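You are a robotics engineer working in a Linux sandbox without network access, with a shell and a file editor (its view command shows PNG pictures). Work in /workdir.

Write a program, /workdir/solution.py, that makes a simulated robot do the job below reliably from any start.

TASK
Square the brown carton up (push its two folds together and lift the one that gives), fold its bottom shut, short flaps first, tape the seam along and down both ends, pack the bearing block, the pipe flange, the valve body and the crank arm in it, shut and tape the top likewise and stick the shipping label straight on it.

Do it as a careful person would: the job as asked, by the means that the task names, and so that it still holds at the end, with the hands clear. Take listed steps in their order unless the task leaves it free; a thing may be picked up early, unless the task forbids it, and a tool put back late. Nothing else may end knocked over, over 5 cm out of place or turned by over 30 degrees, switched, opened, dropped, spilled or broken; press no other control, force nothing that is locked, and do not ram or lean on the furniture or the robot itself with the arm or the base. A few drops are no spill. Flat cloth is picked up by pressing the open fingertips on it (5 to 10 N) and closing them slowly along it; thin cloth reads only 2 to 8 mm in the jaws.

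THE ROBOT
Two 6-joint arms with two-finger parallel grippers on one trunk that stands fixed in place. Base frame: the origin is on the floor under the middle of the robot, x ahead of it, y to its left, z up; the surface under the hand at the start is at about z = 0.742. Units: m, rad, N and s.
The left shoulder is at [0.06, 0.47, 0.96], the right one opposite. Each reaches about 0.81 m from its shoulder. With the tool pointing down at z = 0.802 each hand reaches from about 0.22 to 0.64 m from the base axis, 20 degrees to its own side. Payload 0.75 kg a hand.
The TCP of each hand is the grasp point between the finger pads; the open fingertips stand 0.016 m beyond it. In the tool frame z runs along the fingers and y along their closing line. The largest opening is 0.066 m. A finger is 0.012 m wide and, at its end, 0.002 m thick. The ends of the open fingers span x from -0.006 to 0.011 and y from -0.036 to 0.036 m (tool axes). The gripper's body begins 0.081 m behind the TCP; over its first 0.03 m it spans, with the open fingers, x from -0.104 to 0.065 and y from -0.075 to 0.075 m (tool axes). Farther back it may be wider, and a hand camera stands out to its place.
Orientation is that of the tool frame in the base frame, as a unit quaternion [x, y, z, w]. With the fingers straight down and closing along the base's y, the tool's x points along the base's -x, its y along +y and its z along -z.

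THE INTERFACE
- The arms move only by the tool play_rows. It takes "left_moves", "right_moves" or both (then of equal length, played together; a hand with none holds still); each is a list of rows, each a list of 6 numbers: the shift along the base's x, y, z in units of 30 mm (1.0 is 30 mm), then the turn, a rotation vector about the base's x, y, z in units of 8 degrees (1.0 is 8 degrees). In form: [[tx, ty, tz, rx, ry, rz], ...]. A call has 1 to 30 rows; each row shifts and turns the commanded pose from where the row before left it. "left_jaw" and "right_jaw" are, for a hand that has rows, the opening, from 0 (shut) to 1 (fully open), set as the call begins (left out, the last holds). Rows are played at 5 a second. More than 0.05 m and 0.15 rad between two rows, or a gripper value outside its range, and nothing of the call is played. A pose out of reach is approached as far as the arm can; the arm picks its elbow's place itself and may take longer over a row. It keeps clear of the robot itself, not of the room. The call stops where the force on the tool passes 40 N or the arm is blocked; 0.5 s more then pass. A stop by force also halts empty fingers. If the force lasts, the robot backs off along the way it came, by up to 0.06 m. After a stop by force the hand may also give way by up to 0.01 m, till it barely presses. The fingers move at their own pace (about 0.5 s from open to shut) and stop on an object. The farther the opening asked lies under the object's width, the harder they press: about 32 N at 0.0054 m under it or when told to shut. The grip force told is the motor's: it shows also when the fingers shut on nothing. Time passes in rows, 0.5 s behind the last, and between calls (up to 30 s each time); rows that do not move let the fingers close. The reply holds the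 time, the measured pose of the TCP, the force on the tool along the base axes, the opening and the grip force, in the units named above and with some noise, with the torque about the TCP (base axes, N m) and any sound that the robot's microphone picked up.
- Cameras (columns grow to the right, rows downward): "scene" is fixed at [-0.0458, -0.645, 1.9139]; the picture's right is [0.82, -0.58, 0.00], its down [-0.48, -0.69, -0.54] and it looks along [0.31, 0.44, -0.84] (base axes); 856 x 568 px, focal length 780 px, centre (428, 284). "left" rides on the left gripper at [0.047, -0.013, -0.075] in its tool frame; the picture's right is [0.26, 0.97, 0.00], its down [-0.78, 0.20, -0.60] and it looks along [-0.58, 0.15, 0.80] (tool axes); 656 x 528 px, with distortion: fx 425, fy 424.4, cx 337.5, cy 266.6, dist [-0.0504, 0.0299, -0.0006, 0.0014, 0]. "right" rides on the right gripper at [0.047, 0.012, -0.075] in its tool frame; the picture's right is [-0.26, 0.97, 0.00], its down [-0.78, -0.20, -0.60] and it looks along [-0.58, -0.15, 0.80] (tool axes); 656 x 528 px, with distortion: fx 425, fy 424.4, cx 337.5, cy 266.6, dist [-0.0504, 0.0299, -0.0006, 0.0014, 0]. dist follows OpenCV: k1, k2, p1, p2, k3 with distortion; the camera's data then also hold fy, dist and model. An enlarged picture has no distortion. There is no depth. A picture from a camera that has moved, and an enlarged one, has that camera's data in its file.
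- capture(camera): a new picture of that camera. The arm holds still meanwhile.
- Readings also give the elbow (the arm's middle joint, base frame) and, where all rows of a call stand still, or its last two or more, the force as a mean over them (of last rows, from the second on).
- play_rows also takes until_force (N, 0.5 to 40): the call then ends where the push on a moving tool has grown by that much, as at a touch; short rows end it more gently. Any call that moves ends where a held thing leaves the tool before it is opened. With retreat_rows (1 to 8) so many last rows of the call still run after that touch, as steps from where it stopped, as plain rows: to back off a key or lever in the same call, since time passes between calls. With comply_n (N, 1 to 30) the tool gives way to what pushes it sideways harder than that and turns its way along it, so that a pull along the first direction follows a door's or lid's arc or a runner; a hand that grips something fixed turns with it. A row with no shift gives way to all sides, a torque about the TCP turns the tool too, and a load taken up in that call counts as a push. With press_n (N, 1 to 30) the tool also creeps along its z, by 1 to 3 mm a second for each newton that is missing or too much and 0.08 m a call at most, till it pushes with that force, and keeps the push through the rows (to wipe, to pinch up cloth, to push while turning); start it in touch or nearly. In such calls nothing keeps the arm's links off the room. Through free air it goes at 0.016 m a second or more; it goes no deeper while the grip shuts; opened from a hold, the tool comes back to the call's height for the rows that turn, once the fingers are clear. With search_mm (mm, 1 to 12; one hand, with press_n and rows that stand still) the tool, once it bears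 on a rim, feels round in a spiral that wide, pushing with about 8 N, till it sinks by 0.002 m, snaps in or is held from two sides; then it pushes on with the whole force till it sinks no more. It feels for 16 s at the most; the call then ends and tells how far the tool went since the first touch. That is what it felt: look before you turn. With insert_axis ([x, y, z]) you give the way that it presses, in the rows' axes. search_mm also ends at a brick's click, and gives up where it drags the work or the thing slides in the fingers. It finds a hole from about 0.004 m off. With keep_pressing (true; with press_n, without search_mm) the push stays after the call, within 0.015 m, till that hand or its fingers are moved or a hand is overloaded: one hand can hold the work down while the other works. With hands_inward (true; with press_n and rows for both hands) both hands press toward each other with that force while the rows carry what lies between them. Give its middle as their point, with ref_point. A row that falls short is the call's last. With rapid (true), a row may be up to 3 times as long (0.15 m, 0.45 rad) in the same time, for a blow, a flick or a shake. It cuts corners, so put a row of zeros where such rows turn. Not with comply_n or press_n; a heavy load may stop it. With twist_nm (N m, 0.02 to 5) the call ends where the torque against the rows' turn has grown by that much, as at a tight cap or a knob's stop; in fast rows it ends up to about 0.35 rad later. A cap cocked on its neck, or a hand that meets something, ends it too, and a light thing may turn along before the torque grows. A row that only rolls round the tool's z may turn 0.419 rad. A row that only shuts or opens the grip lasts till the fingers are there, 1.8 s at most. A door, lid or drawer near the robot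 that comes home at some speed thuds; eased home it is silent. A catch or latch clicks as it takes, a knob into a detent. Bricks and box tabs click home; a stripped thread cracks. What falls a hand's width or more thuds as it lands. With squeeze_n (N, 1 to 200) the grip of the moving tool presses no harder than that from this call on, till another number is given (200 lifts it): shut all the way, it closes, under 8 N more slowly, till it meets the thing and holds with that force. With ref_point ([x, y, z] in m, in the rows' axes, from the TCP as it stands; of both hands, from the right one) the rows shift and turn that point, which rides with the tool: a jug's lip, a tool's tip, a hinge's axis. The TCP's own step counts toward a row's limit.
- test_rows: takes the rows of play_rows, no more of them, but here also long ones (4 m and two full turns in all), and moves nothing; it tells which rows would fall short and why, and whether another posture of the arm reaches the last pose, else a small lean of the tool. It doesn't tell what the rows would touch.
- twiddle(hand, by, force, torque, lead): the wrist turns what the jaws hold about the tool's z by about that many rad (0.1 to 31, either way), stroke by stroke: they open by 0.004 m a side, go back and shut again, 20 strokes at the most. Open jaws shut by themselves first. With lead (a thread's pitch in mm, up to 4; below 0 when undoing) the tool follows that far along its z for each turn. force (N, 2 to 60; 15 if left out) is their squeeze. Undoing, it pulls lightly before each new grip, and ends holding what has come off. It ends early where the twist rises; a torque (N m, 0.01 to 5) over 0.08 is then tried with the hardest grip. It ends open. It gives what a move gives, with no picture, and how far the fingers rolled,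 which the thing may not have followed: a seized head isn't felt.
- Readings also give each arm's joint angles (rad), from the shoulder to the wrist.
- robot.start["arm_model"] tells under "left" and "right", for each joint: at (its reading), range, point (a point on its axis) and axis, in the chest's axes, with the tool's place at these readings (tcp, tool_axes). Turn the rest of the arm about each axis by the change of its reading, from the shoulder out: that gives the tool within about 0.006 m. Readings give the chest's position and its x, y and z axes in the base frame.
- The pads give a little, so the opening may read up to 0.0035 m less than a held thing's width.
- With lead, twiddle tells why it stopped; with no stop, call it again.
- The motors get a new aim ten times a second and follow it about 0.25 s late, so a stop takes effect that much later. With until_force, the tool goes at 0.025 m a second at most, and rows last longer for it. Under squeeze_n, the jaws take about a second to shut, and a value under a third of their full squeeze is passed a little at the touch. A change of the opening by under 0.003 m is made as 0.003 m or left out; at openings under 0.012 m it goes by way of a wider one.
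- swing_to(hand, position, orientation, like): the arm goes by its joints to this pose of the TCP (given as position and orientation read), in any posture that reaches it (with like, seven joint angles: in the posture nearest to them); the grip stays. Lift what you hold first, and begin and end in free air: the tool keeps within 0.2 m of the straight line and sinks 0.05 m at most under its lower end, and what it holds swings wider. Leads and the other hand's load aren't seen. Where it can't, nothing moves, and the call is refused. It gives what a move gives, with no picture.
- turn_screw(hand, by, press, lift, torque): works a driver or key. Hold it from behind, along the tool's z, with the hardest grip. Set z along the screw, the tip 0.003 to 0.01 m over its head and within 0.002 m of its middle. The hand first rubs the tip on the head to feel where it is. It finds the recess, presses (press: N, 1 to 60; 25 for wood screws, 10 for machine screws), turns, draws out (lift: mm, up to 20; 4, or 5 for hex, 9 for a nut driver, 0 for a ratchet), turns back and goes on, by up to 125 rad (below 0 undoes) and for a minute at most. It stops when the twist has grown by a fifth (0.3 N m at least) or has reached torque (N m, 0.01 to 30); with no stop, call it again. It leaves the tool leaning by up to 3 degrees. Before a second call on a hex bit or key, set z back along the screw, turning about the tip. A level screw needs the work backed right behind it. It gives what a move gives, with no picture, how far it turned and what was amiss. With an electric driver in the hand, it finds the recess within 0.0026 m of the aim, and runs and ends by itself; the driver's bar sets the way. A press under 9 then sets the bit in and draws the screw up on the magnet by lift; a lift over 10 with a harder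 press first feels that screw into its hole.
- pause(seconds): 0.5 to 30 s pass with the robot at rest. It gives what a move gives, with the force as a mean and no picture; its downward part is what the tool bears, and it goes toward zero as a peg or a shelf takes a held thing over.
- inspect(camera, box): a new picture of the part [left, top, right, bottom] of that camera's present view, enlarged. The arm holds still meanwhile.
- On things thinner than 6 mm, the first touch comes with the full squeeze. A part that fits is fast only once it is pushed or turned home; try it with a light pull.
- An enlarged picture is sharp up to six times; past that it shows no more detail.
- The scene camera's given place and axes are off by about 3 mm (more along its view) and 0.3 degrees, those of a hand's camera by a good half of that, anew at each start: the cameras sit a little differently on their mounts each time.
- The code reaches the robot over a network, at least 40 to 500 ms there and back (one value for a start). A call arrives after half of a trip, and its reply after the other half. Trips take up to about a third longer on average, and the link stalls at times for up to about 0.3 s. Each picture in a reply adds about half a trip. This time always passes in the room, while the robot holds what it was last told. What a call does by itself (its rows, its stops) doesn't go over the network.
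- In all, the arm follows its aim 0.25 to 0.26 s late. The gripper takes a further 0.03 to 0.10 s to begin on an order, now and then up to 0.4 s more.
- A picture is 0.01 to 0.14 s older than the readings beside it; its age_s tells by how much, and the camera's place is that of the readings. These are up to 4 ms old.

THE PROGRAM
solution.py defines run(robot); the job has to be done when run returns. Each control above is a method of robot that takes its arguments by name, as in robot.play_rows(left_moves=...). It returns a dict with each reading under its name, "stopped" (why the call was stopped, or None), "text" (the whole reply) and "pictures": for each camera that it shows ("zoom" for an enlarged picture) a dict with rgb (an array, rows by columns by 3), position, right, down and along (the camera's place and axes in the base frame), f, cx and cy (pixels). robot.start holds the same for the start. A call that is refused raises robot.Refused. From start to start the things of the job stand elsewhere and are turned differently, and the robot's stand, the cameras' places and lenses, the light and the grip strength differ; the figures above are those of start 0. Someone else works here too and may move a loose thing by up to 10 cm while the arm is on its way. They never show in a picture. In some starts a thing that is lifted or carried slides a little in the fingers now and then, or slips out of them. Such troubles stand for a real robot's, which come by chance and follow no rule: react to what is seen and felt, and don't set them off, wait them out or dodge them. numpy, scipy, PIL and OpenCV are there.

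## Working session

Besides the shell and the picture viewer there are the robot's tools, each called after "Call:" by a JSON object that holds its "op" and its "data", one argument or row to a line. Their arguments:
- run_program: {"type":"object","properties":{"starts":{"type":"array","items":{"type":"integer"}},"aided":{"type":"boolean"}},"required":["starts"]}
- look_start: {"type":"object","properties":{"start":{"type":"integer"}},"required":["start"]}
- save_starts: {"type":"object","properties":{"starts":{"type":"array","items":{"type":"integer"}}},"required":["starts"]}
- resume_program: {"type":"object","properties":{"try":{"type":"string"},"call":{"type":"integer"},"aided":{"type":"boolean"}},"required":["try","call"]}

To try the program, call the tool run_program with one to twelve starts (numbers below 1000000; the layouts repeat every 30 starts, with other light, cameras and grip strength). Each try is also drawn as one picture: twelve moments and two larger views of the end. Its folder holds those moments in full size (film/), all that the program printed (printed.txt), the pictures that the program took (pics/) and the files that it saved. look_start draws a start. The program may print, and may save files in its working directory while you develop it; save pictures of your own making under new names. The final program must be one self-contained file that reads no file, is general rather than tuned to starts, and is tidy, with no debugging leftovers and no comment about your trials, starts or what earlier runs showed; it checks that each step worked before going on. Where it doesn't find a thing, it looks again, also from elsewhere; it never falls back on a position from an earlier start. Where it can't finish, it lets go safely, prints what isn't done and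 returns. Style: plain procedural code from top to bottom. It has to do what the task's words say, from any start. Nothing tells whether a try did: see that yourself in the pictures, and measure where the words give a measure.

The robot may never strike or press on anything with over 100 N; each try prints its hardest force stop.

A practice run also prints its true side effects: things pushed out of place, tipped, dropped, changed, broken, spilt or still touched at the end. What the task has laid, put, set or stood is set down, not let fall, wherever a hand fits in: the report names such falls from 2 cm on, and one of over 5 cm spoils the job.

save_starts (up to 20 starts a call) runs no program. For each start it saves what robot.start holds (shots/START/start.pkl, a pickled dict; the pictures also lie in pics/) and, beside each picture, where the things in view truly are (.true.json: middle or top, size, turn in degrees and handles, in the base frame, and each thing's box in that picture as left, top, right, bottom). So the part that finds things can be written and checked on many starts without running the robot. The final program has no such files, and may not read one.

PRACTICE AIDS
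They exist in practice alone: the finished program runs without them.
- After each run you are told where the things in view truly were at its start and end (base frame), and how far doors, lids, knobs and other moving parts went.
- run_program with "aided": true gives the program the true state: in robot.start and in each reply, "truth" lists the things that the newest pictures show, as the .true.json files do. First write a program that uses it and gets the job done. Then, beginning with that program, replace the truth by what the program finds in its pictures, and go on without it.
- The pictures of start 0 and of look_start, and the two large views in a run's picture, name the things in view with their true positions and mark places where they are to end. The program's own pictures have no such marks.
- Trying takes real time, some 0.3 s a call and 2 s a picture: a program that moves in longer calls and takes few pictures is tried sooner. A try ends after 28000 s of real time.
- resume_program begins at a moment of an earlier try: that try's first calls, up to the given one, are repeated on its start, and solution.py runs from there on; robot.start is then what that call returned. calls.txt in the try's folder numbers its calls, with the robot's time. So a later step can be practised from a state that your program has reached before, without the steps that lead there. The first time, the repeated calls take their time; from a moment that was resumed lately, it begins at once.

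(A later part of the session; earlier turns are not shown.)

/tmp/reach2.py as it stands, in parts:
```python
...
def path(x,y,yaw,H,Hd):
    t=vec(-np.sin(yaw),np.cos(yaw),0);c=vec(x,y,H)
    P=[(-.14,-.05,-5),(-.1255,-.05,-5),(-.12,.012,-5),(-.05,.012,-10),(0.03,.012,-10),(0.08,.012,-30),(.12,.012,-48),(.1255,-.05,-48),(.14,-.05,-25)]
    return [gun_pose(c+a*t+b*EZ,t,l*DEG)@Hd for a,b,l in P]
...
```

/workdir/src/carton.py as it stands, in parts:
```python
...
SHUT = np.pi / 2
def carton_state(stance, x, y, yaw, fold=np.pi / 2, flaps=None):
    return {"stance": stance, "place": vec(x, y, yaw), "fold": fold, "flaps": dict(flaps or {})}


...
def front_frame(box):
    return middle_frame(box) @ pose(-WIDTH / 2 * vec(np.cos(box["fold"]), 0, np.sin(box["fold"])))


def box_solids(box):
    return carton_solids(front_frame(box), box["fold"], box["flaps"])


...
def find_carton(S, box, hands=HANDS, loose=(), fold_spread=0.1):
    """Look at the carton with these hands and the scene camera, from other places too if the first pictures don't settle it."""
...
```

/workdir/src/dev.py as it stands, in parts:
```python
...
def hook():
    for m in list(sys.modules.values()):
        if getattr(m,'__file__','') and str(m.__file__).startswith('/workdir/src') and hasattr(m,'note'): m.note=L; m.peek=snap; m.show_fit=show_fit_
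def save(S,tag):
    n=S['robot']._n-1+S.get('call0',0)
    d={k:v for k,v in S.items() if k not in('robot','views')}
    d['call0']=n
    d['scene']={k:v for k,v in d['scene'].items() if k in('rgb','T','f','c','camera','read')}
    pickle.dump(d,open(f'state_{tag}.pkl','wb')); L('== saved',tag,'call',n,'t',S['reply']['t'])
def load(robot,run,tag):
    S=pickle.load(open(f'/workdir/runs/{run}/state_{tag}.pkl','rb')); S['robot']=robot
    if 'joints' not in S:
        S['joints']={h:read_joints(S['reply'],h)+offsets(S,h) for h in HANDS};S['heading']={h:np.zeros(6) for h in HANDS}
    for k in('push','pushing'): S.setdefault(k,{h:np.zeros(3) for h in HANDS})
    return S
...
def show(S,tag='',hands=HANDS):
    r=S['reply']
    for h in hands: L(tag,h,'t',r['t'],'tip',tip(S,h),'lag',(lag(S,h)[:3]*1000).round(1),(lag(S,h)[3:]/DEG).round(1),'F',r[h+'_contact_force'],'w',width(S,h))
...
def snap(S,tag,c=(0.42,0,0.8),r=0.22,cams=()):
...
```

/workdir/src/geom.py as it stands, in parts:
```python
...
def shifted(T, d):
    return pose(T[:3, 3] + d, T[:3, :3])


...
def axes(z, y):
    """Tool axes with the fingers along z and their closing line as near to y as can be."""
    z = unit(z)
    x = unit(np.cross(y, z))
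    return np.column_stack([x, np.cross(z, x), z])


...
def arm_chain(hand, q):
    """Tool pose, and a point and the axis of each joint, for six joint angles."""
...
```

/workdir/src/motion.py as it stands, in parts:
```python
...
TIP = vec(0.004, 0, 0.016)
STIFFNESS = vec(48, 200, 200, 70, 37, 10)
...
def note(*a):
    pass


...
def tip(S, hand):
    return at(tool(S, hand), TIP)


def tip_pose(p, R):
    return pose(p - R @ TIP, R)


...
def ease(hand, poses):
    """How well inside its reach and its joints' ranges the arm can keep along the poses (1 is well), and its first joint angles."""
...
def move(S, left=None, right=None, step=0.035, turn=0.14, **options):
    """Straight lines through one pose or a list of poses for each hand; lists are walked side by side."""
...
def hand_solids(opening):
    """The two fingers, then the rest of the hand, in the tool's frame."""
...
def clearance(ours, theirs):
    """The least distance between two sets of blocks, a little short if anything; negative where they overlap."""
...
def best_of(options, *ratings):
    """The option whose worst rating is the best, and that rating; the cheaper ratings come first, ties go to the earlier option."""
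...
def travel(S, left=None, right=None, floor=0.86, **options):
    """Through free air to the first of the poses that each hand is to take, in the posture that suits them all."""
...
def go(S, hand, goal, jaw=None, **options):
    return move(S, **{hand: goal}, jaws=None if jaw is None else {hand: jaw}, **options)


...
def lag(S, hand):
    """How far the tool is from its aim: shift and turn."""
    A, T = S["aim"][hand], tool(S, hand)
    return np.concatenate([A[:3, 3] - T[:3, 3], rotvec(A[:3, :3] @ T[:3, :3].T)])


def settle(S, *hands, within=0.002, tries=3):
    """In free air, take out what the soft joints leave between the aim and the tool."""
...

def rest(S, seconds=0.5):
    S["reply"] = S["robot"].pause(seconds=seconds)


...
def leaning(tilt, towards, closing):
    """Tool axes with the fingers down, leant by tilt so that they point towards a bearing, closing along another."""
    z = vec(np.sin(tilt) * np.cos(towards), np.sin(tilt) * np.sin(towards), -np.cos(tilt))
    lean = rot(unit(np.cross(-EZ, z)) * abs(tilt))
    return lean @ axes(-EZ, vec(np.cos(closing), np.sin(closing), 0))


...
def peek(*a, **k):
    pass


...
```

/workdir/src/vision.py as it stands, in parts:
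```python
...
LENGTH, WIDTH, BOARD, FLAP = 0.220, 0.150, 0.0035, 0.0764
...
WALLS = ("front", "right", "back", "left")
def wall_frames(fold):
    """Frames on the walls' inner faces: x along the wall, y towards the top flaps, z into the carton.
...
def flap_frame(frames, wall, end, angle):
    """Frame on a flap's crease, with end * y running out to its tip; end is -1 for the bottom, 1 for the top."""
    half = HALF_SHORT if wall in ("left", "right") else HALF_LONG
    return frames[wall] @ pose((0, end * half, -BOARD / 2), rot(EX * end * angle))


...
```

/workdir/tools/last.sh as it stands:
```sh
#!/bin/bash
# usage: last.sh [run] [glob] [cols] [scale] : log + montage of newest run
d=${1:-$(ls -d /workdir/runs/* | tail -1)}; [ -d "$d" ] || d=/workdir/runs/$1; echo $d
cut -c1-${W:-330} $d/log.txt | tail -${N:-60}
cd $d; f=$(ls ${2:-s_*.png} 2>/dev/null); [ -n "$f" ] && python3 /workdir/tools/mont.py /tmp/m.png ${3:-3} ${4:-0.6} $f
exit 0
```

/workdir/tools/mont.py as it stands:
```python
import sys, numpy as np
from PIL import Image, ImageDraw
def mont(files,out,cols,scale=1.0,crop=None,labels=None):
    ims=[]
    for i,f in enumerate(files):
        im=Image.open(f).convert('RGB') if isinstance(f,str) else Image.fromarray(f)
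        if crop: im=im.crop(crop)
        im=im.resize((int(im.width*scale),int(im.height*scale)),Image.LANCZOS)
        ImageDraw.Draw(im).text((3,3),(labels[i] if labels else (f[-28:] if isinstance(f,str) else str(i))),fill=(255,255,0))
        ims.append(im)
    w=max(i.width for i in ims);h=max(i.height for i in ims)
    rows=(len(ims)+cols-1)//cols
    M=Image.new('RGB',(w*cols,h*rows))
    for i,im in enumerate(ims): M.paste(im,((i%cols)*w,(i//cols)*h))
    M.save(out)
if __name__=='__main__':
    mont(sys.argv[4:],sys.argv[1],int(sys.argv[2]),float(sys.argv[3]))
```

View /tmp/m.png

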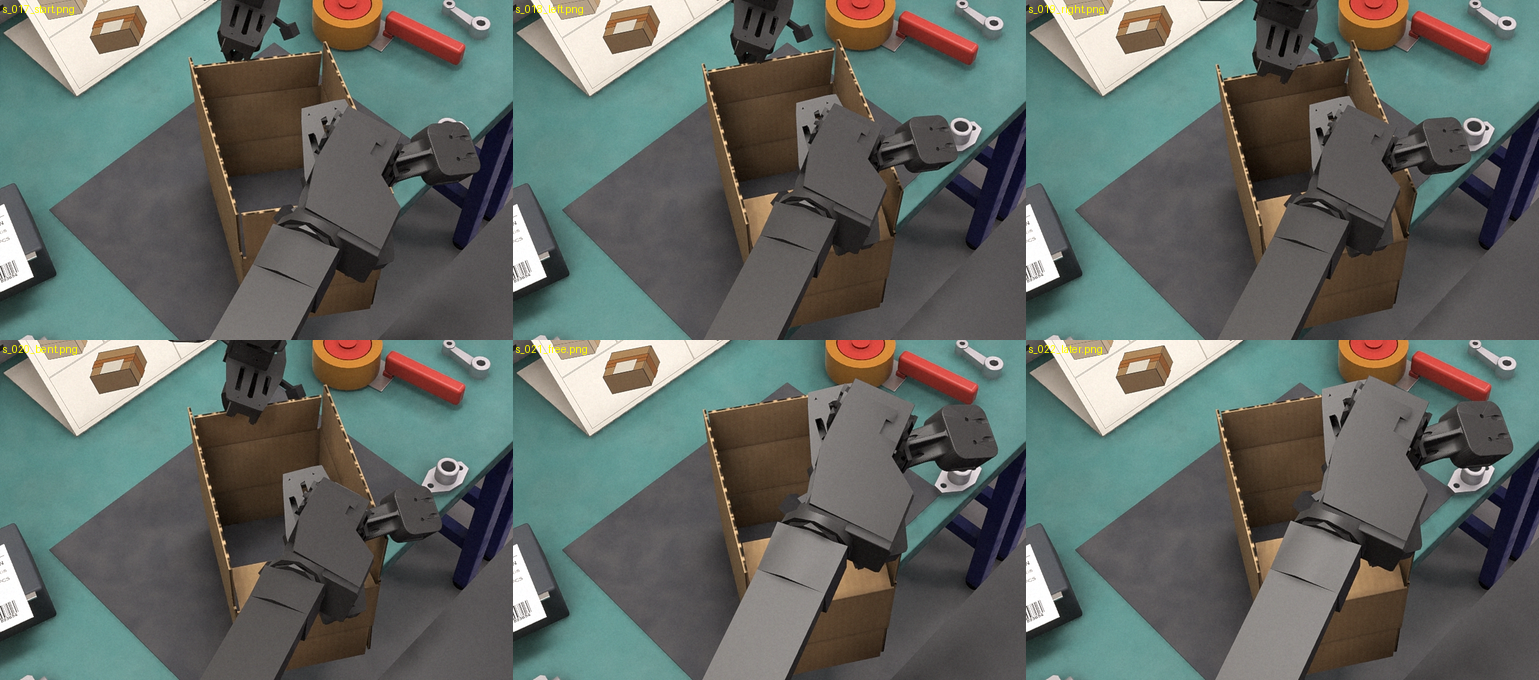

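```bash
cd /workdir
cat > src/flaps.py <<'E'
from carton import *

# ---------------------------------------------------------------- folding the upper flaps of the standing carton

SHORT_FLAP = {"left": "left", "right": "right"}
LONG_FLAP = {"left": "back", "right": "front"}
HOLD_OPENING = 0.030


def crease(box, wall):
    """Frame on an upper flap's crease: x along it, -y up, z into the carton."""
    return front_frame(box) @ flap_frame(wall_frames(box["fold"]), wall, -1, 0.0)


def by_crease(box, wall, marks, along=0.0):
    """Points given by how far inward of a crease and how far above it they lie."""
    return at(crease(box, wall), [(along, -up, inward) for inward, up in marks])


def with_flaps(box, angle, *walls):
    return box | {"flaps": box["flaps"] | {(wall, -1): angle for wall in walls}}


def solids_without(box, *walls):
    keep = [3 * k + n for k, wall in enumerate(WALLS) for n in range(3) if n != 1 or wall not in walls]
    return box_solids(box)[keep]


def bearing_of(v):
    return np.arctan2(v[1], v[0])


def finger_turns(tilts, towards, closings=range(0, 360, 30)):
    """Tool axes to choose from, leaning the given way first; angles in degrees from that way."""
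    first = bearing_of(towards)
    return [leaning(tilt * DEG, first + aside * DEG, first + closing * DEG)
            for aside in (0, 30, -30, 60, -60, 90, -90, 120, -120, 150, -150, 180) for tilt in tilts for closing in closings]


def finger_poses(hand, points, turns, tests, opening=0.0, room=0.012):
    """Poses that take the fingertips through the points, turned so as to suit the arm and to clear things; and how well they do.

    Each test is a fingertip point and the blocks that the hand must clear there."""
    solids = hand_solids(opening)
    R, score = best_of(turns, lambda R: ease(hand, [tip_pose(p, R) for p in points])[0] / 0.7,
                       *(lambda R, p=p, others=others: clearance(at(tip_pose(p, R), solids), others) / room for p, others in tests))
    note("finger", hand, score, R[:, 2], R[:, 1])
    return [tip_pose(p, R) for p in points], score


def prop_poses(hand, box, wall, along=0.0):
    """Down beside a wall and in, to stop the carton from sliding."""
    points = by_crease(box, wall, ((-0.05, 0.10), (-0.022, -0.016), (-0.005, -0.016)), along)
    return finger_poses(hand, points, finger_turns((35, 45, 55), crease(box, wall)[:3, 2]), [(points[1], box_solids(box))], room=0.017)


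def short_flap_poses(hand, box, others):
    """Down behind a short flap, across and down till it lies level, and on into the carton."""
    wall = SHORT_FLAP[hand]
    points = by_crease(box, wall, ((-0.03, 0.11), (-0.025, 0.060), (0.020, 0.056), (0.040, 0.034), (0.030, -0.001), (0.027, -0.031)))
    fixed = np.concatenate([solids_without(box, "left", "right"), others])
    return finger_poses(hand, points, finger_turns((12, 24, 36), crease(box, wall)[:3, 2]), [(points[5], fixed), (points[1], box_solids(box))], room=0.008)


def plan_short_flaps(box):
    prop, a = prop_poses("left", box, "left")
    right, b = short_flap_poses("right", box, at(prop[-1], hand_solids(0.0)))
    left, c = short_flap_poses("left", box, at(right[-1], hand_solids(0.0)))
    return (prop, right, left), min(a, b, c)


def fold_short_flaps(S, box):
    """One hand props the carton while the other folds its flap; then both bend theirs far in, since they spring back."""
    (prop, right, left), _ = plan_short_flaps(box)
    travel(S, prop, right, floor=right[0][2, 3], jaws={"left": 0.0, "right": 0.0})
    move(S, prop[1], right[1], step=0.02)
    settle(S, *HANDS)
    go(S, "left", prop[2], step=0.006)
    peek(S, "start")
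    go(S, "right", right[2:4], step=0.008)
    S["push"]["right"] = -3 * EZ
    go(S, "right", right[4], step=0.008)
    peek(S, "right")
    go(S, "left", [prop[1], prop[0]], step=0.02)
    travel(S, left, floor=left[0][2, 3])
    go(S, "left", left[1], step=0.02)
    go(S, "left", left[2:4], step=0.008)
    S["push"]["left"] = -3 * EZ
    go(S, "left", left[4], step=0.008)
    peek(S, "left")
    S["push"] = {hand: -5 * EZ for hand in HANDS}
    move(S, left[5], right[5], step=0.005)
    peek(S, "bent")
    rest(S, 12)
    S["push"] = {hand: np.zeros(3) for hand in HANDS}
    move(S, [left[4], left[3], shifted(left[3], 0.07 * EZ)], [right[4], right[3], shifted(right[3], 0.07 * EZ)], step=0.015)
    peek(S, "free")


def plan_long_flaps(box):
    shut = with_flaps(box, SHUT, *WALLS)
    prop, a = prop_poses("left", box, "back")
    points = by_crease(box, "front", ((-0.03, 0.11), (-0.025, 0.062), (0.020, 0.058), (0.046, 0.036), (0.050, 0.001)), 0.055)
    right, b = finger_poses("right", points, finger_turns((24, 36, 45), crease(box, "front")[:3, 2]),
                            [(points[4], box_solids(box)[[7]]), (points[1], box_solids(box))], room=0.012)
    back = HOLD_OPENING / 2
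    points = by_crease(box, "back", ((-0.03 - back, 0.11), (-0.025 - back, 0.062), (0.020 - back, 0.058), (0.046 - back, 0.036),
                                     (0.058 - back, 0.006), (FLAP, 0.003), (FLAP, 0.0)), 0.080)
    turns = [rot(crease(box, "back")[:3, 2] * tilt * DEG) @ axes(-EZ, s * crease(box, "back")[:3, 2]) for tilt in (-35, -25, -45, -15, 0) for s in (1, -1)]
    left, c = finger_poses("left", points, turns, [(points[6], at(right[-1], hand_solids(0.0)))], HOLD_OPENING)
    return (prop, right, left), min(a, b, c)


def fold_long_flaps(S, box):
    """The right hand folds its flap against the left one's prop; the left hand folds the other and stays on the seam, holding both."""
    (prop, right, left), _ = plan_long_flaps(box)
    travel(S, prop, right, floor=right[0][2, 3], jaws={"left": 0.0, "right": 0.0})
    move(S, prop[1], right[1], step=0.02)
    settle(S, *HANDS)
    go(S, "left", prop[2], step=0.006)
    peek(S, "start")
    go(S, "right", right[2:4], step=0.008)
    peek(S, "half")
    S["push"]["right"] = -5 * EZ
    go(S, "right", right[4], step=0.008)
    peek(S, "right")
    go(S, "left", [prop[1], prop[0]], step=0.02)
    travel(S, left, floor=left[0][2, 3], jaws={"left": HOLD_OPENING})
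    go(S, "left", left[1], step=0.02)
    go(S, "left", left[2:4], step=0.008)
    S["push"]["left"] = -3 * EZ
    go(S, "left", left[4:6], step=0.008)
    S["push"]["left"] = -7 * EZ
    go(S, "left", left[6], step=0.002)
    peek(S, "left")
    S["push"]["right"] = np.zeros(3)
    go(S, "right", shifted(right[4], 0.06 * EZ - 0.04 * right[4][:3, 2]), step=0.015)
    peek(S, "held")
E
cat > /tmp/t1.py <<'E'
import sys; sys.path[:0]=['/workdir/src','/workdir/tools']
from flaps import *
import flaps,time
flaps.note=lambda *a:print('   ',*[np.round(x,2) if not isinstance(x,str) else x for x in a])
for x,y,yaw in [(.38,-.037,60),(.42,-.05,45),(.42,-.08,60),(.38,-.07,90),(.425,-.07,90)]:
    box=carton_state('bottom up',x,y,yaw*DEG)
    t=time.time();print(x,y,yaw); print(plan_short_flaps(box)[1],time.time()-t)
    t=time.time();print(plan_long_flaps(with_flaps(box,SHUT,'left','right'))[1],time.time()-t)
E
python3 /tmp/t1.py
```

```text
0.38 -0.037 60
    finger left 1.0 [ 0.5  -0.29 -0.82] [ 0.71 -0.41  0.57]
    finger right -0.39 [ 0.35 -0.2  -0.91] [-0.5  -0.87  0.  ]
    finger left -1.01 [ 0.35 -0.2  -0.91] [0.5  0.87 0.  ]
-1.0140912367658377 0.30893898010253906
    finger left 0.96 [-0.35 -0.61 -0.71] [-0.74 -0.28  0.61]
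    finger right 1.0 [ 0.2   0.35 -0.91] [0.46 0.79 0.41]
    finger left 0.57 [ 0.  0. -1.] [-0.5  -0.87  0.  ]
0.56803649586712 0.06462240219116211
0.42 -0.05 45
    finger left 1.0 [ 0.41 -0.41 -0.82] [ 0.58 -0.58  0.57]
    finger right -0.6 [ 0.2  -0.05 -0.98] [-0.25  0.96 -0.1 ]
    finger left -0.56 [ 0.15 -0.15 -0.98] [ 0.71  0.71 -0.  ]
-0.6012375187092744 0.2882273197174072
    finger left 0.47 [-0.21 -0.79 -0.57] [-0.61 -0.35  0.71]
    finger right 1.0 [ 0.29  0.29 -0.91] [0.65 0.65 0.41]
    finger left -13.06 [ 0.  0. -1.] [-0.71 -0.71  0.  ]
-13.064333624984844 0.09959125518798828
0.42 -0.08 60
    finger left 1.0 [ 0.5  -0.29 -0.82] [ 0.71 -0.41  0.57]
    finger right -0.39 [ 0.35 -0.2  -0.91] [-0.5  -0.87  0.  ]
    finger left -1.01 [ 0.35 -0.2  -0.91] [0.5  0.87 0.  ]
-1.0140912367658377 0.2549099922180176
    finger left 0.96 [-0.   -0.71 -0.71] [ 0.87  0.35 -0.35]
    finger right 1.0 [ 0.2   0.35 -0.91] [0.46 0.79 0.41]
    finger left -0.25 [ 0.  0. -1.] [-0.5  -0.87  0.  ]
-0.2494073686344521 0.06502676010131836
0.38 -0.07 90
    finger left 1.0 [ 0.82 -0.   -0.57] [-0.5  -0.5  -0.71]
    finger right -0.39 [ 0.41 -0.   -0.91] [-0. -1.  0.]
    finger left -1.08 [ 0.41 -0.   -0.91] [-0.91  0.   -0.41]
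-1.0836532669433045 0.2410566806793213
    finger left 1.0 [-0.   -0.57 -0.82] [ 0.    0.82 -0.57]
    finger right 1.0 [ 0.    0.41 -0.91] [0.   0.91 0.41]
    finger left -0.4 [ 0.  0. -1.] [-0. -1.  0.]
-0.397197536662119 0.06260991096496582
0.425 -0.07 90
    finger left 1.0 [ 0.82 -0.   -0.57] [-0.5  -0.5  -0.71]
    finger right -0.78 [ 0.59 -0.   -0.81] [0. 1. 0.]
    finger left -1.17 [ 0.35 -0.2  -0.91] [0.94 0.04 0.35]
-1.1696144666847796 0.21209478378295898
    finger left 1.0 [-0.   -0.57 -0.82] [ 0.    0.82 -0.57]
    finger right 1.0 [ 0.    0.41 -0.91] [0.   0.91 0.41]
    finger left -0.93 [ 0.  0. -1.] [-0. -1.  0.]
-0.9298709025781879 0.06226611137390137
```

```bash
cd /workdir; cat > /tmp/t2.py <<'E'
import sys; sys.path[:0]=['/workdir/src','/workdir/tools']
from flaps import *
box=carton_state('bottom up',.38,-.037,60*DEG)
for hand in HANDS:
  wall=hand
  res=[]
  for along in (0,-.02,.02):
    points = by_crease(box, wall, ((-0.03, 0.11), (-0.025, 0.060), (0.020, 0.056), (0.040, 0.034), (0.028, -0.001), (0.023, -0.025)),along)
    fixed=solids_without(box,'left','right'); sol=hand_solids(0.)
    first=bearing_of(crease(box,wall)[:3,2])
    for aside in range(0,360,30):
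      for tilt in (12,24,36):
        for cl in range(0,360,30):
            R=leaning(tilt*DEG,first+aside*DEG,first+cl*DEG)
            e=ease(hand,[tip_pose(p,R) for p in points])[0]
            if e<0.3: continue
            c5=clearance(at(tip_pose(points[5],R),sol),fixed); c1=clearance(at(tip_pose(points[1],R),sol),box_solids(box))
            res.append((round(min(c5,c1)*1000,1),along,aside,tilt,cl,round(e,2),round(c5*1000,1),round(c1*1000,1)))
  res.sort(reverse=True); print(hand); [print(r) for r in res[:10]]
E
python3 /tmp/t2.py
```

```text
left
(np.float64(1.8), 0.02, 240, 12, 0, np.float64(0.34), np.float64(3.5), np.float64(1.8))
(np.float64(-2.3), 0.02, 240, 12, 270, np.float64(0.43), np.float64(-2.3), np.float64(-0.2))
(np.float64(-2.7), 0.02, 270, 12, 0, np.float64(0.76), np.float64(-2.7), np.float64(1.8))
(np.float64(-2.8), -0.02, 90, 12, 180, np.float64(0.35), np.float64(-2.8), np.float64(1.8))
(np.float64(-3.1), 0.02, 300, 12, 270, np.float64(0.69), np.float64(-3.1), np.float64(5.5))
(np.float64(-3.1), 0.02, 240, 12, 90, np.float64(0.32), np.float64(-3.1), np.float64(3.2))
(np.float64(-3.1), -0.02, 60, 12, 270, np.float64(0.79), np.float64(-3.1), np.float64(5.5))
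(np.float64(-3.2), 0.02, 240, 24, 0, np.float64(0.37), np.float64(-3.2), np.float64(1.0))
(np.float64(-4.0), 0, 0, 12, 90, np.float64(1.0), np.float64(-4.0), np.float64(13.1))
(np.float64(-4.1), 0, 0, 12, 270, np.float64(0.86), np.float64(-4.1), np.float64(12.5))
right
(np.float64(-3.2), 0.02, 240, 24, 0, np.float64(0.58), np.float64(-3.2), np.float64(1.0))
(np.float64(-6.8), 0.02, 270, 24, 0, np.float64(0.5), np.float64(-6.8), np.float64(-0.6))
(np.float64(-8.2), 0.02, 240, 24, 330, np.float64(0.58), np.float64(-8.2), np.float64(-1.7))
(np.float64(-8.5), 0.02, 240, 24, 30, np.float64(0.61), np.float64(-8.5), np.float64(1.0))
(np.float64(-9.4), 0, 210, 24, 0, np.float64(0.54), np.float64(-9.4), np.float64(1.4))
(np.float64(-11.5), 0, 300, 24, 180, np.float64(0.43), np.float64(-11.5), np.float64(10.8))
(np.float64(-11.9), 0.02, 210, 36, 0, np.float64(0.86), np.float64(-11.9), np.float64(-9.0))
(np.float64(-12.1), -0.02, 270, 12, 180, np.float64(0.32), np.float64(-12.1), np.float64(1.8))
(np.float64(-12.9), 0.02, 270, 24, 330, np.float64(0.5), np.float64(-12.9), np.float64(1.7))
(np.float64(-13.7), 0.02, 300, 36, 180, np.float64(0.67), np.float64(-13.7), np.float64(15.3))
```

```bash
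cd /workdir; python3 - <<'E'
s=open('src/flaps.py').read()
s=s.replace("(0.040, 0.034), (0.030, -0.001), (0.027, -0.031)))","(0.040, 0.034), (0.028, 0.0), (0.023, -0.016)))")
s=s.replace("[(points[5], fixed), (points[1], box_solids(box))], room=0.008)","[(points[4], fixed), (points[1], box_solids(box))], room=0.008)")
open('src/flaps.py','w').write(s)
E
python3 /tmp/t1.py | head -8
cat > solution.py <<'E'
import sys; sys.path[:0]=['/workdir/src','/workdir/tools']
from flaps import *
from dev import *
import time
hook()
def run(robot):
    S=load(robot,'029_start8','up')
    box=carton_state('bottom up',*S['box']['place'])
    import carton,flaps; carton.peek=lambda *a:None
    def pk(S,tag): snap(S,tag,c=(0.4,-0.02,0.88),r=0.16);show(S,tag)
    flaps.peek=pk
    fold_short_flaps(S,box)
    box=find_carton(S,with_flaps(box,65*DEG,'left','right'),loose=[('left',-1),('right',-1)])
    save(S,'short')
    fold_long_flaps(S,box)
    save(S,'long')
E
```

```text
0.38 -0.037 60
    finger left 1.0 [ 0.5  -0.29 -0.82] [ 0.71 -0.41  0.57]
    finger right 0.22 [ 0.18  0.1  -0.98] [ 0.86 -0.51  0.1 ]
    finger left 1.0 [ 0.18 -0.1  -0.98] [ 0.85 -0.49  0.21]
0.22370694155615656 0.15699172019958496
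    finger left 0.96 [-0.35 -0.61 -0.71] [-0.74 -0.28  0.61]
    finger right 1.0 [ 0.2   0.35 -0.91] [0.46 0.79 0.41]
    finger left 0.57 [ 0.  0. -1.] [-0.5  -0.87  0.  ]
```

Call:
{"op": "resume_program", "data": {
  "try": "029_start8",
  "call": 121,
  "aided": true
}}

```text
start 8: the program ran to its end; ended at 265 s after 45 calls; force stops 0; side effects: ct box back bottom is still touched; ct box right bottom is still touched; ct box front bottom is still touched; picture: runs/039_start8/film.png
truly, at the start (base frame, m): brown carton middle [0.447, 0.015, 0.744], turned -75.0 degrees; bearing block middle [0.4, 0.297, 0.754], turned 110.0 degrees; brown carton inside top [0.404, 0.003, 0.82], turned -75.0 degrees; pipe flange middle [0.323, -0.298, 0.757], turned 79.0 degrees; valve body middle [0.474, 0.313, 0.757], turned -98.0 degrees; crank arm middle [0.445, -0.506, 0.752], turned -4.0 degrees; shipping label middle [0.586, 0.265, 0.815], turned -107.0 degrees; brown carton back bottom flap middle [0.4, -0.153, 0.753], turned to 0.0 degrees (shut 90.0, open 0.0); brown carton front bottom flap middle [0.361, -0.008, 0.744], turned to 0.0 degrees (shut 90.0, open 0.0); brown carton left wall middle [0.438, 0.049, 0.75], turned to 2.0 degrees (shut 90.0, open 0.0); brown carton left bottom flap middle [0.356, 0.027, 0.75], turned to 0.0 degrees (shut 90.0, open 0.0); brown carton back wall middle [0.485, -0.13, 0.753], turned to 178.0 degrees (shut 90.0, open 0.0); brown carton left top flap middle [0.52, 0.07, 0.75], turned to 0.0 degrees (shut 90.0, open 0.0); label feeder middle [0.611, 0.258, 0.777], turned -107.0 degrees; brown carton front top flap middle [0.533, 0.037, 0.744], turned to 0.0 degrees (shut 90.0, open 0.0);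 brown carton back top flap middle [0.571, -0.107, 0.753], turned to 0.0 degrees (shut 90.0, open 0.0)
truly, at the end (base frame, m): brown carton middle [0.386, 0.026, 0.881], turned -178.0 degrees; bearing block middle [0.4, 0.297, 0.754], turned 110.0 degrees; brown carton inside top [0.381, -0.048, 0.93], turned -178.0 degrees; pipe flange middle [0.323, -0.298, 0.757], turned 79.0 degrees; valve body middle [0.474, 0.313, 0.757], turned -98.0 degrees; crank arm middle [0.445, -0.506, 0.752], turned -4.0 degrees; shipping label middle [0.586, 0.265, 0.815], turned -107.0 degrees; brown carton right bottom flap middle [0.211, -0.028, 0.943], turned to -4.1 degrees (shut 90.0, open 0.0); brown carton right wall middle [0.226, -0.035, 0.86], turned to 45.9 degrees (shut 90.0, open 0.0); brown carton left bottom flap middle [0.433, -0.023, 0.978], turned to 0.6 degrees (shut 90.0, open 0.0); brown carton front bottom flap middle [0.372, 0.03, 0.969], turned to 2.1 degrees (shut 90.0, open 0.0); brown carton back bottom flap middle [0.273, -0.082, 0.96], turned to 1.9 degrees (shut 90.0, open 0.0); brown carton back wall middle [0.286, -0.089, 0.873], turned to 134.1 degrees (shut 90.0, open 0.0); brown carton left wall middle [0.446, -0.028, 0.894], turned to 45.9 degrees (shut 90.0, open 0.0); brown carton right top flap middle [0.239, -0.04, 0.776], turned to -0.8 degrees (shut 90.0, open 0.0); brown carton front top flap middle [0.4, 0.021, 0.793], turned to -0.2 degrees (shut 90.0, open 0.0)
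truly, parts that move: brown carton back bottom flap turns from 90 (shut) to 0 (open) degrees: 0 at the start, 0 to 7.3 on the way, 1.9 at the end; brown carton front bottom flap turns from 90 (shut) to 0 (open) degrees: 0 at the start, -4.4 to 5.2 on the way, 2.1 at the end; brown carton left wall turns from 90 (shut) to 0 (open) degrees: 2 at the start, 2 to 87.2 on the way, 45.9 at the end; brown carton left bottom flap turns from 90 (shut) to 0 (open) degrees: 0 at the start, -2.1 to 31.6 on the way, 0.6 at the end; brown carton back wall turns from 90 (shut) to 0 (open) degrees: 178 at the start, 92.8 to 178 on the way, 134.1 at the end; brown carton left top flap turns from 90 (shut) to 0 (open) degrees: 0 at the start, 0 to 0 on the way, -0 at the end; brown carton front top flap turns from 90 (shut) to 0 (open) degrees: 0 at the start, -0.9 to 0.5 on the way, -0.2 at the end; brown carton back top flap turns from 90 (shut) to 0 (open) degrees: 0 at the start, -1.4 to 2.4 on the way, 1.3 at the end
```

```bash
cd /workdir; W=200 tools/last.sh "" "s_*.png" 4 0.45
```

```text
/workdir/runs/039_start8
finger left 1.0 [0.4965, -0.2873, -0.8192] [0.709, -0.4103, 0.5736]
finger right 0.2237 [0.1802, 0.1038, -0.9781] [0.8561, -0.5063, 0.104]
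finger left 1.0 [0.18, -0.1041, -0.9781] [0.8466, -0.4899, 0.2079]
start carton [0.418, 0.032, 0.868] 150.0 90 fbf=1.2 kw=93.9 lw=86.1 rw=86.1
start left t 193.3 tip [0.277, 0.0213, 0.8991] lag [1.5, 0.2, 0.6] [0.3, -0.3, 0.3] F [-2.8, 8.7, -0.4] w 0.0
start right t 193.3 tip [0.4982, -0.1051, 0.9748] lag [-0.2, -0.3, 1.0] [0.0, 0.1, -0.0] F [10.7, 9.3, 1.1] w 0.0
right carton [0.415, 0.032, 0.868] 149.0 90 fbf=1.2 kw=93 lbf=31.6 lw=87 rw=87
right left t 197.7 tip [0.2766, 0.0204, 0.8986] lag [1.9, 1.0, 1.1] [0.4, -0.6, 0.2] F [-3.4, 5.2, 0.8] w 0.0
right right t 197.7 tip [0.4675, -0.0939, 0.9265] lag [-14.8, 14.9, -10.6] [-0.1, 1.7, 1.8] F [6.9, 0.4, 12.1] w 0.0
left carton [0.383, 0.048, 0.87] 151.0 91 kw=95.5 lbf=14.3 lw=84.5 rw=84.5
left left t 208.4 tip [0.3066, 0.0055, 0.9144] lag [0.4, -0.5, 1.3] [0.3, -0.5, -0.5] F [6.1, -11.2, 2.8] w 0.0
left right t 208.4 tip [0.453, -0.0867, 0.911] lag [-0.9, 7.6, 4.7] [0.8, -0.4, 0.7] F [0.3, -1.2, 4.0] w 0.0
bent carton [0.384, 0.048, 0.869] 151.0 90 kw=96.1 lbf=15.9 lw=83.9 rbf=-7.3 rw=83.9
bent left t 210.1 tip [0.3034, 0.0069, 0.9165] lag [-0.5, 0.2, -16.7] [1.8, 0.4, -0.2] F [1.7, -0.4, 17.7] w 0.0
bent right t 210.1 tip [0.4567, -0.0823, 0.9103] lag [-0.1, 1.0, -10.4] [-0.5, 0.6, 0.6] F [5.6, 5.8, 17.6] w 0.0
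free carton [0.385, 0.048, 0.868] 152.0 90 kw=96.2 lbf=13.8 lw=83.8 rw=83.8
free left t 225.5 tip [0.318, -0.0038, 1.0161] lag [-0.7, 2.8, 3.6] [0.1, -0.6, 0.0] F [-5.8, 14.2, -5.7] w 0.0
free right t 225.5 tip [0.4425, -0.0725, 1.0209] lag [-0.7, -0.3, -1.1] [-0.0, 0.2, 0.3] F [-11.4, -12.1, -5.0] w 0.0
carton fit [0.3461, -0.0177] 61.6958 83.9855 [67.732, 65.0] 0.729
== saved short call 147 t 232.2
finger left 1.0 [-0.272, -0.505, -0.8192] [0.3884, 0.7212, -0.5736]
finger right 1.0 [0.1929, 0.3581, -0.9135] [0.4332, 0.8043, 0.4067]
finger left 0.0495 [0.0, 0.0, -1.0] [-0.4742, -0.8804, 0.0]
start carton [0.385, 0.048, 0.868] 152.0 90 kw=96.2 lbf=13.8 lw=83.8 rw=83.8
start left t 241.4 tip [0.392, 0.0505, 0.9037] lag [-0.5, -0.3, -0.1] [0.1, -0.2, 0.4] F [-8.7, 8.8, -0.9] w 0.0
start right t 241.4 tip [0.3404, -0.1303, 0.9816] lag [-0.8, 1.1, 0.0] [-0.4, 0.2, 0.2] F [-6.0, -7.8, -3.0] w 0.0
half carton [0.396, 0.055, 0.868] 176.0 90 fbf=-4.4 kbf=7.3 kw=123.4 lbf=11.6 lw=56.6 rbf=-1.6 rw=56.6
half left t 244.4 tip [0.4013, 0.0584, 0.9029] lag [-9.6, -8.3, 0.6] [-0.4, 0.1, -0.8] F [-5.7, 10.3, 0.3] w 0.0
half right t 244.4 tip [0.3753, -0.0763, 0.9537] lag [-2.1, 9.5, 1.8] [0.4, 0.1, 0.2] F [-8.1, -14.6, 0.6] w 0.0
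right carton [0.396, 0.053, 0.868] 176.0 90 fbf=-3.4 kbf=4.2 ktf=-1.4 kw=131.9 lbf=7.8 lw=48 rbf=-1.4
right left t 246.2 tip [0.3991, 0.0561, 0.9031] lag [-7.5, -5.9, 0.4] [-0.3, 0.1, -0.5] F [-5.4, 7.9, 0.1] w 0.0
right right t 246.2 tip [0.3722, -0.0709, 0.9096] lag [2.7, 7.3, 10.9] [1.3, -0.7, 0.1] F [1.9, 0.0, 5.8] w 0.0
left carton [0.387, 0.044, 0.877] -170.0 89 fbf=4.1 kbf=5 ktf=1.3 kw=142.4 lbf=-1.3 lw=37.6 rbf=-7.4 rw=37.6
left left t 262.7 tip [0.2896, 0.0241, 0.9128] lag [-7.1, -6.6, 6.8] [-3.7, -0.1, -0.2] F [3.0, 0.1, 6.1] w 0.0304
left right t 262.7 tip [0.369, -0.0699, 0.9054] lag [5.8, 6.3, 15.0] [1.4, -1.0, -0.2] F [-0.8, -1.2, 2.1] w 0.0
held carton [0.386, 0.026, 0.881] -178.0 86 fbf=2.1 kbf=1.9 kw=134.3 lw=45.7 rbf=-4.1 rw=45.7
held left t 264.9 tip [0.2853, 0.0229, 0.9097] lag [-2.8, -5.3, 9.8] [-4.1, -0.2, 0.3] F [1.6, -1.2, 3.2] w 0.0301
held right t 264.9 tip [0.3692, -0.0804, 1.014] lag [-1.8, 2.8, 3.1] [0.0, 0.0, 0.3] F [-0.2, -0.7, -5.4] w 0.0
== saved long call 166 t 264.9
```

View /tmp/m.png

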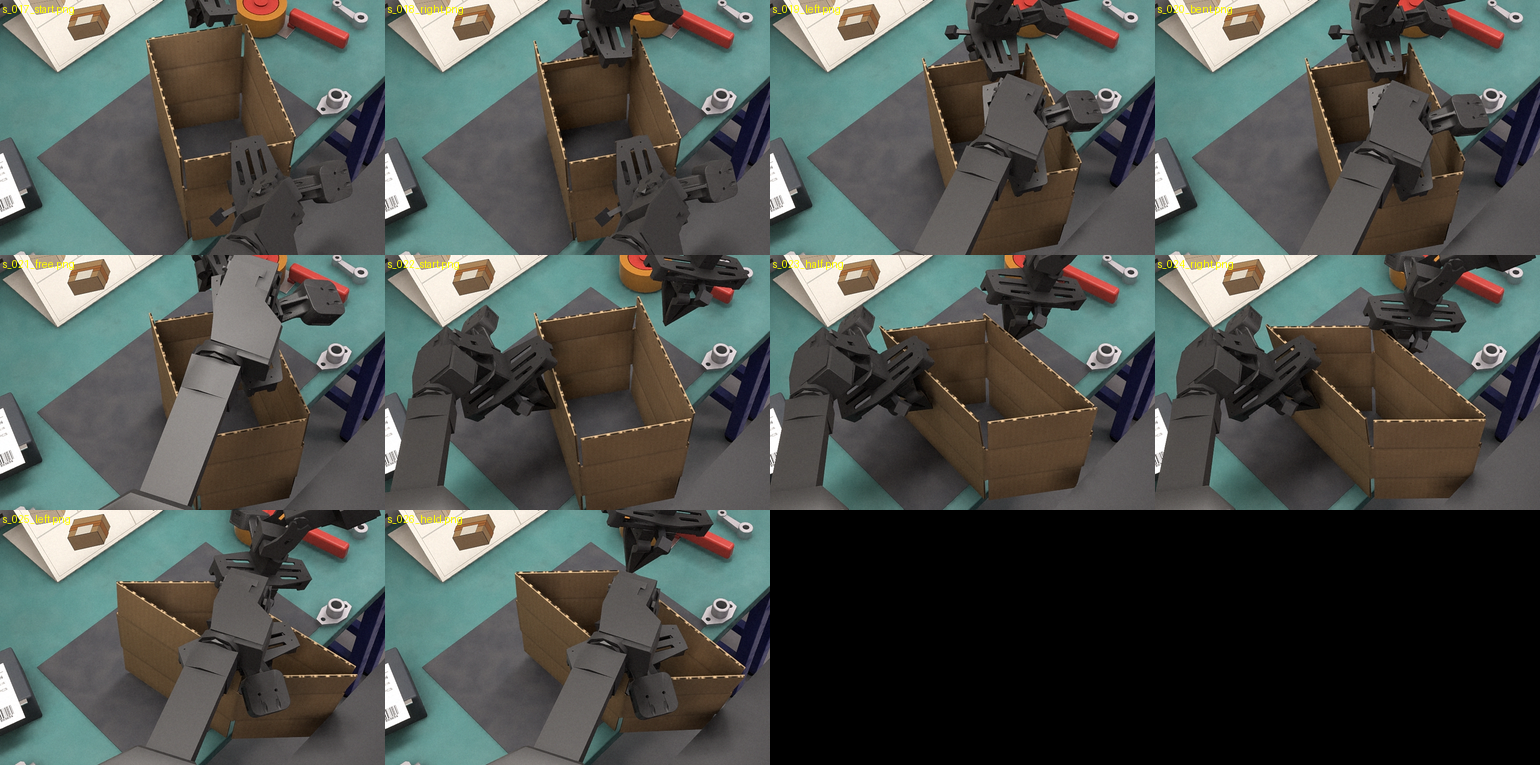

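```bash
cd /workdir
python3 - <<'E'
s=open('src/motion.py').read()
s=s.replace('''def rest(S, seconds=0.5):''','''def missing_force(S, hand):
    """The further push that would bring a lagging tool to its aim."""
    model, points, dirs = arm_chain(hand, S["joints"][hand])
    J = np.cross(dirs, at(model, TIP) - points)
    return np.linalg.solve(J.T @ (J / STIFFNESS[:, None]) + 0.0015 * np.eye(3), at(S["aim"][hand], TIP) - tip(S, hand))


def bear_along(S, steps, most=6.0, step=0.008):
    """Take each hand through its (pose, expected push) steps; what it lags is made up for by pushing harder, up to a limit."""
    extra = {hand: np.zeros(3) for hand in steps}
    for k in range(len(next(iter(steps.values())))):
        for hand in steps:
            S["push"][hand] = steps[hand][k][1] + extra[hand]
        if move(S, **{hand: steps[hand][k][0] for hand in steps}, step=step):
            return False
        for hand in steps:
            note("bear", hand, k, S["push"][hand], lag(S, hand)[:3] * 1000)
            extra[hand] = extra[hand] + 0.8 * missing_force(S, hand)
            extra[hand] *= min(1.0, most / max(np.linalg.norm(extra[hand]), 1e-9))
    return True


def rest(S, seconds=0.5):''')
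open('src/motion.py','w').write(s)
E
cat > src/flaps.py <<'E'
from carton import *

# ---------------------------------------------------------------- folding the upper flaps of the standing carton

LONG_FLAP = {"left": "back", "right": "front"}
CREASE_MOMENT = {"left": 0.20, "right": 0.20, "front": 0.29, "back": 0.29}
SPRING_BACK = 57 * DEG
HOLD_OPENING = 0.030


def crease(box, wall, angle=0.0):
    """Frame on an upper flap's crease: x along it, -y out to the flap's tip, z out of its inner face."""
    return front_frame(box) @ flap_frame(wall_frames(box["fold"]), wall, -1, angle)


def on_flap(box, wall, degrees, out, along=0.0, off=0.0):
    """A point by a flap's outer face."""
    return at(crease(box, wall, degrees * DEG), (along, -out, -BOARD / 2 - off))


def flap_push(box, wall, degrees, out):
    bent = np.clip((degrees * DEG - box["flaps"].get((wall, -1), 0.0)) / SPRING_BACK, 0, 1)
    return crease(box, wall, degrees * DEG)[:3, 2] * CREASE_MOMENT[wall] * bent / out


def with_flaps(box, angle, *walls):
    return box | {"flaps": box["flaps"] | {(wall, -1): angle for wall in walls}}


def solids_without(box, *walls):
    keep = [3 * k + n for k, wall in enumerate(WALLS) for n in range(3) if n != 1 or wall not in walls]
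    return box_solids(box)[keep]


def bearing_of(v):
    return np.arctan2(v[1], v[0])


def finger_turns(tilts, towards):
    """Tool axes to choose from, those that lean the given way first."""
    first = bearing_of(towards)
    return [leaning(tilt * DEG, first + aside * DEG, first + closing * DEG)
            for aside in (0, 30, -30, 60, -60, 90, -90, 120, -120, 150, -150, 180) for tilt in tilts for closing in range(0, 360, 30)]


def room_for(T, others, opening=0.0):
    return clearance(at(T, hand_solids(opening)), others)


def short_flap_steps(box, wall, R, along):
    """Poses and pushes: over the flap, down behind it, round to level and on into the carton."""
    marks = ((0, 0.115, 0, 0.028), (0, 0.060, 0, 0.024), (0, 0.060, 0, 0.006), (15, 0.060, 0, 0.004), (30, 0.060, 0, 0.003), (45, 0.058, 0.2, 0.002),
             (60, 0.055, 0.6, 0.002), (75, 0.048, 0.9, 0.001), (90, 0.036, 1, 0), (108, 0.030, 1, 0), (124, 0.032, 1, 0), (138, 0.036, 1, 0.001))
    return [(tip_pose(on_flap(box, wall, a, out, share * along, off), R), flap_push(box, wall, a, out)) for a, out, share, off in marks]


def plan_short_flaps(box):
    plans, worst, others = {}, 1.0, solids_without(box, "left", "right")
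    for hand in ("right", "left"):
        options = [short_flap_steps(box, hand, R, along) for R in finger_turns((12, 24), crease(box, hand)[:3, 2])
                   if ease(hand, [tip_pose(on_flap(box, hand, 0, 0.06, 0, 0.02), R)])[0] > 0.1 and abs(R[:, 1] @ crease(box, hand)[:3, 2]) > 0.8
                   for along in (0.0, 0.02, -0.02, 0.04, -0.04)]
        plans[hand], score = best_of(options, lambda steps: ease(hand, [T for T, _ in steps[::3] + steps[-1:]])[0] / 0.6,
                                     lambda steps: room_for(steps[-1][0], others) / 0.008, lambda steps: room_for(steps[6][0], others) / 0.008,
                                     lambda steps: 0.5 + room_for(steps[1][0], box_solids(box)) / 0.008)
        if plans[hand] is None:
            return plans, -1.0
        note("short", hand, score, plans[hand][0][0][:3, 2], plans[hand][0][0][:3, 1], at(inv(crease(box, hand)), at(plans[hand][-1][0], TIP)))
        others, worst = np.concatenate([others, at(plans[hand][-1][0], hand_solids(0.0))]), min(worst, score)
    return plans, worst


def come_to_flaps(S, plans, jaws):
    travel(S, *([T for T, _ in plans[hand]] for hand in HANDS), floor=plans["right"][0][0][2, 3], jaws=jaws)
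    move(S, *(plans[hand][1][0] for hand in HANDS), step=0.02)
    settle(S, *HANDS)
    peek(S, "start")


def fold_short_flaps(S, box):
    """Both hands fold a short flap each, and bend it far in, since it springs back."""
    plans, _ = plan_short_flaps(box)
    come_to_flaps(S, plans, {"left": 0.0, "right": 0.0})
    bear_along(S, {hand: plans[hand][2:6] for hand in HANDS})
    peek(S, "45")
    bear_along(S, {hand: plans[hand][6:9] for hand in HANDS})
    peek(S, "90")
    bear_along(S, {hand: plans[hand][9:] + plans[hand][-1:] for hand in HANDS})
    peek(S, "bent")
    rest(S, 12)
    S["push"] = {hand: np.zeros(3) for hand in HANDS}
    move(S, *([plans[hand][8][0], shifted(plans[hand][7][0], 0.09 * EZ)] for hand in HANDS), step=0.015)
    peek(S, "free")


def long_flap_steps(box, wall, R, along, opening=0.0):
    """Poses and pushes: over the flap, down behind it and round till it is shut."""
    back = -crease(box, wall)[:3, 2] * opening / 2
    marks = ((0, 0.115, 0.028), (0, 0.062, 0.024), (0, 0.062, 0.006), (15, 0.062, 0.004), (30, 0.062, 0.003), (45, 0.062, 0.002), (60, 0.060, 0.002),
             (75, 0.057, 0.001), (90, 0.054, 0))
    return [(tip_pose(on_flap(box, wall, a, out, along, off) + back, R), flap_push(box, wall, a, out)) for a, out, off in marks]


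def plan_long_flaps(box):
    length, across = -crease(box, "back")[:3, 0], crease(box, "back")[:3, 2]
    options = [long_flap_steps(box, "back", axes(np.sin(tilt * DEG) * length - np.cos(tilt * DEG) * EZ, s * across), 0.065, HOLD_OPENING)
               for tilt in (45, 37, 53, 30) for s in (1, -1)]
    left, a = best_of(options, lambda steps: ease("left", [T for T, _ in steps[::2]])[0] / 0.6)
    hold = shifted(left[-1][0], across * (FLAP - 0.054 + HOLD_OPENING / 2))
    others = at(hold, hand_solids(HOLD_OPENING))
    options = [long_flap_steps(box, "front", R, along) for along in (-0.035, -0.02, 0.0) for R in finger_turns((36, 48), -across)[:120]]
    right, b = best_of(options, lambda steps: ease("right", [T for T, _ in steps[::4]])[0] / 0.6, lambda steps: room_for(steps[-1][0], others) / 0.025,
                       lambda steps: room_for(steps[1][0], box_solids(box)) / 0.012)
    note("long", a, b, left[0][0][:3, 2], right[0][0][:3, 2], right[0][0][:3, 1], at(inv(crease(box, "front")), at(right[-1][0], TIP)))
    return {"left": left, "right": right}, hold, min(a, b)


def fold_long_flaps(S, box):
    """Both hands fold a long flap each; then the left one slides on to the seam and holds both."""
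    plans, hold, _ = plan_long_flaps(box)
    come_to_flaps(S, plans, {"left": HOLD_OPENING, "right": 0.0})
    bear_along(S, {hand: plans[hand][2:6] for hand in HANDS})
    peek(S, "45")
    bear_along(S, {hand: plans[hand][6:] + plans[hand][-1:] for hand in HANDS}, most=4.0)
    peek(S, "90")
    S["push"]["left"] = -5 * EZ
    go(S, "left", hold, step=0.006)
    S["push"] = {"left": -13 * EZ, "right": np.zeros(3)}
    move(S, [hold] * 3, S["aim"]["right"])
    peek(S, "both")
    go(S, "right", shifted(S["aim"]["right"], 0.06 * EZ - 0.04 * S["aim"]["right"][:3, 2]), step=0.015)
    peek(S, "held")
E
sed -i 's/plan_long_flaps(with_flaps(box,SHUT,.left.,.right.))\[1\]/plan_long_flaps(with_flaps(box,SHUT,"left","right"))[2]/' /tmp/t1.py; python3 /tmp/t1.py
```

```text
0.38 -0.037 60
    short right 0.69 [ 0.35  0.2  -0.91] [-0.83  0.52 -0.2 ] [0.04 0.02 0.03]
    short left 0.08 [ 0.   -0.21 -0.98] [ 0.87 -0.49  0.1 ] [0.02 0.02 0.03]
0.07547301979429072 1.8358073234558105
    long 1.0 0.96 [ 0.61 -0.35 -0.71] [-0.37  0.64 -0.67] [-0.72  0.25  0.64] [-0.04 -0.    0.05]
0.9616240716310198 0.600794792175293
0.42 -0.05 45
    short right 0.69 [ 0.39  0.11 -0.91] [-0.67  0.72 -0.2 ] [0.04 0.02 0.03]
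    short left 0.08 [ 0.2   0.05 -0.98] [-0.7   0.71 -0.1 ] [-0.02  0.02  0.03]
0.07547301979428378 1.888174295425415
    long 1.0 0.96 [ 0.5  -0.5  -0.71] [-0.19  0.72 -0.67] [-0.63  0.43  0.64] [-0.03 -0.    0.05]
0.961624071631022 0.6075572967529297
0.42 -0.08 60
    short right 0.69 [ 0.35  0.2  -0.91] [-0.83  0.52 -0.2 ] [0.04 0.02 0.03]
    short left -0.01 [ 0.   -0.21 -0.98] [ 0.87 -0.49  0.1 ] [0.02 0.02 0.03]
-0.008791661478402789 1.2904701232910156
    long 1.0 0.96 [ 0.61 -0.35 -0.71] [-0.37  0.64 -0.67] [-0.72  0.25  0.64] [-0.04 -0.    0.05]
0.9616240716310198 0.5969147682189941
0.38 -0.07 90
    short right 0.22 [ 0.2   0.35 -0.91] [-0.98  0.04 -0.2 ] [0.04 0.02 0.03]
    short left 0.05 [ 0.1  -0.18 -0.98] [0.99 0.01 0.1 ] [0.02 0.02 0.03]
0.054773996028018364 0.7663052082061768
    long 1.0 0.96 [ 0.71 -0.   -0.71] [-0.64  0.37 -0.67] [-0.75 -0.14  0.64] [-0.04 -0.    0.05]
0.9616240716310198 0.5936212539672852
0.425 -0.07 90
    short right -15.46 [ 0.35  0.2  -0.91] [ 0.83 -0.52  0.2 ] [0.   0.02 0.03]
    short left -0.4 [ 0.2  -0.35 -0.91] [ 0.83 -0.44  0.35] [0.04 0.02 0.03]
-15.463138024365211 0.5032923221588135
    long 1.0 0.98 [ 0.71 -0.   -0.71] [ 0.    0.74 -0.67] [0.   0.67 0.74] [-0.02 -0.    0.05]
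0.9797811522918254 0.6211380958557129
```

```bash
cd /workdir; cat > solution.py <<'E'
import sys; sys.path[:0]=['/workdir/src','/workdir/tools']
from flaps import *
from dev import *
import time
hook()
def run(robot):
    S=load(robot,'029_start8','up')
    box=carton_state('bottom up',*S['box']['place'])
    import carton,flaps; carton.peek=lambda *a:None
    def pk(S,tag): snap(S,tag,c=(0.4,-0.02,0.88),r=0.16)
    flaps.peek=pk
    fold_short_flaps(S,box)
    box=find_carton(S,with_flaps(box,85*DEG,'left','right'),loose=[('left',-1),('right',-1)])
    save(S,'short')
E
```

```text
(no output)
```

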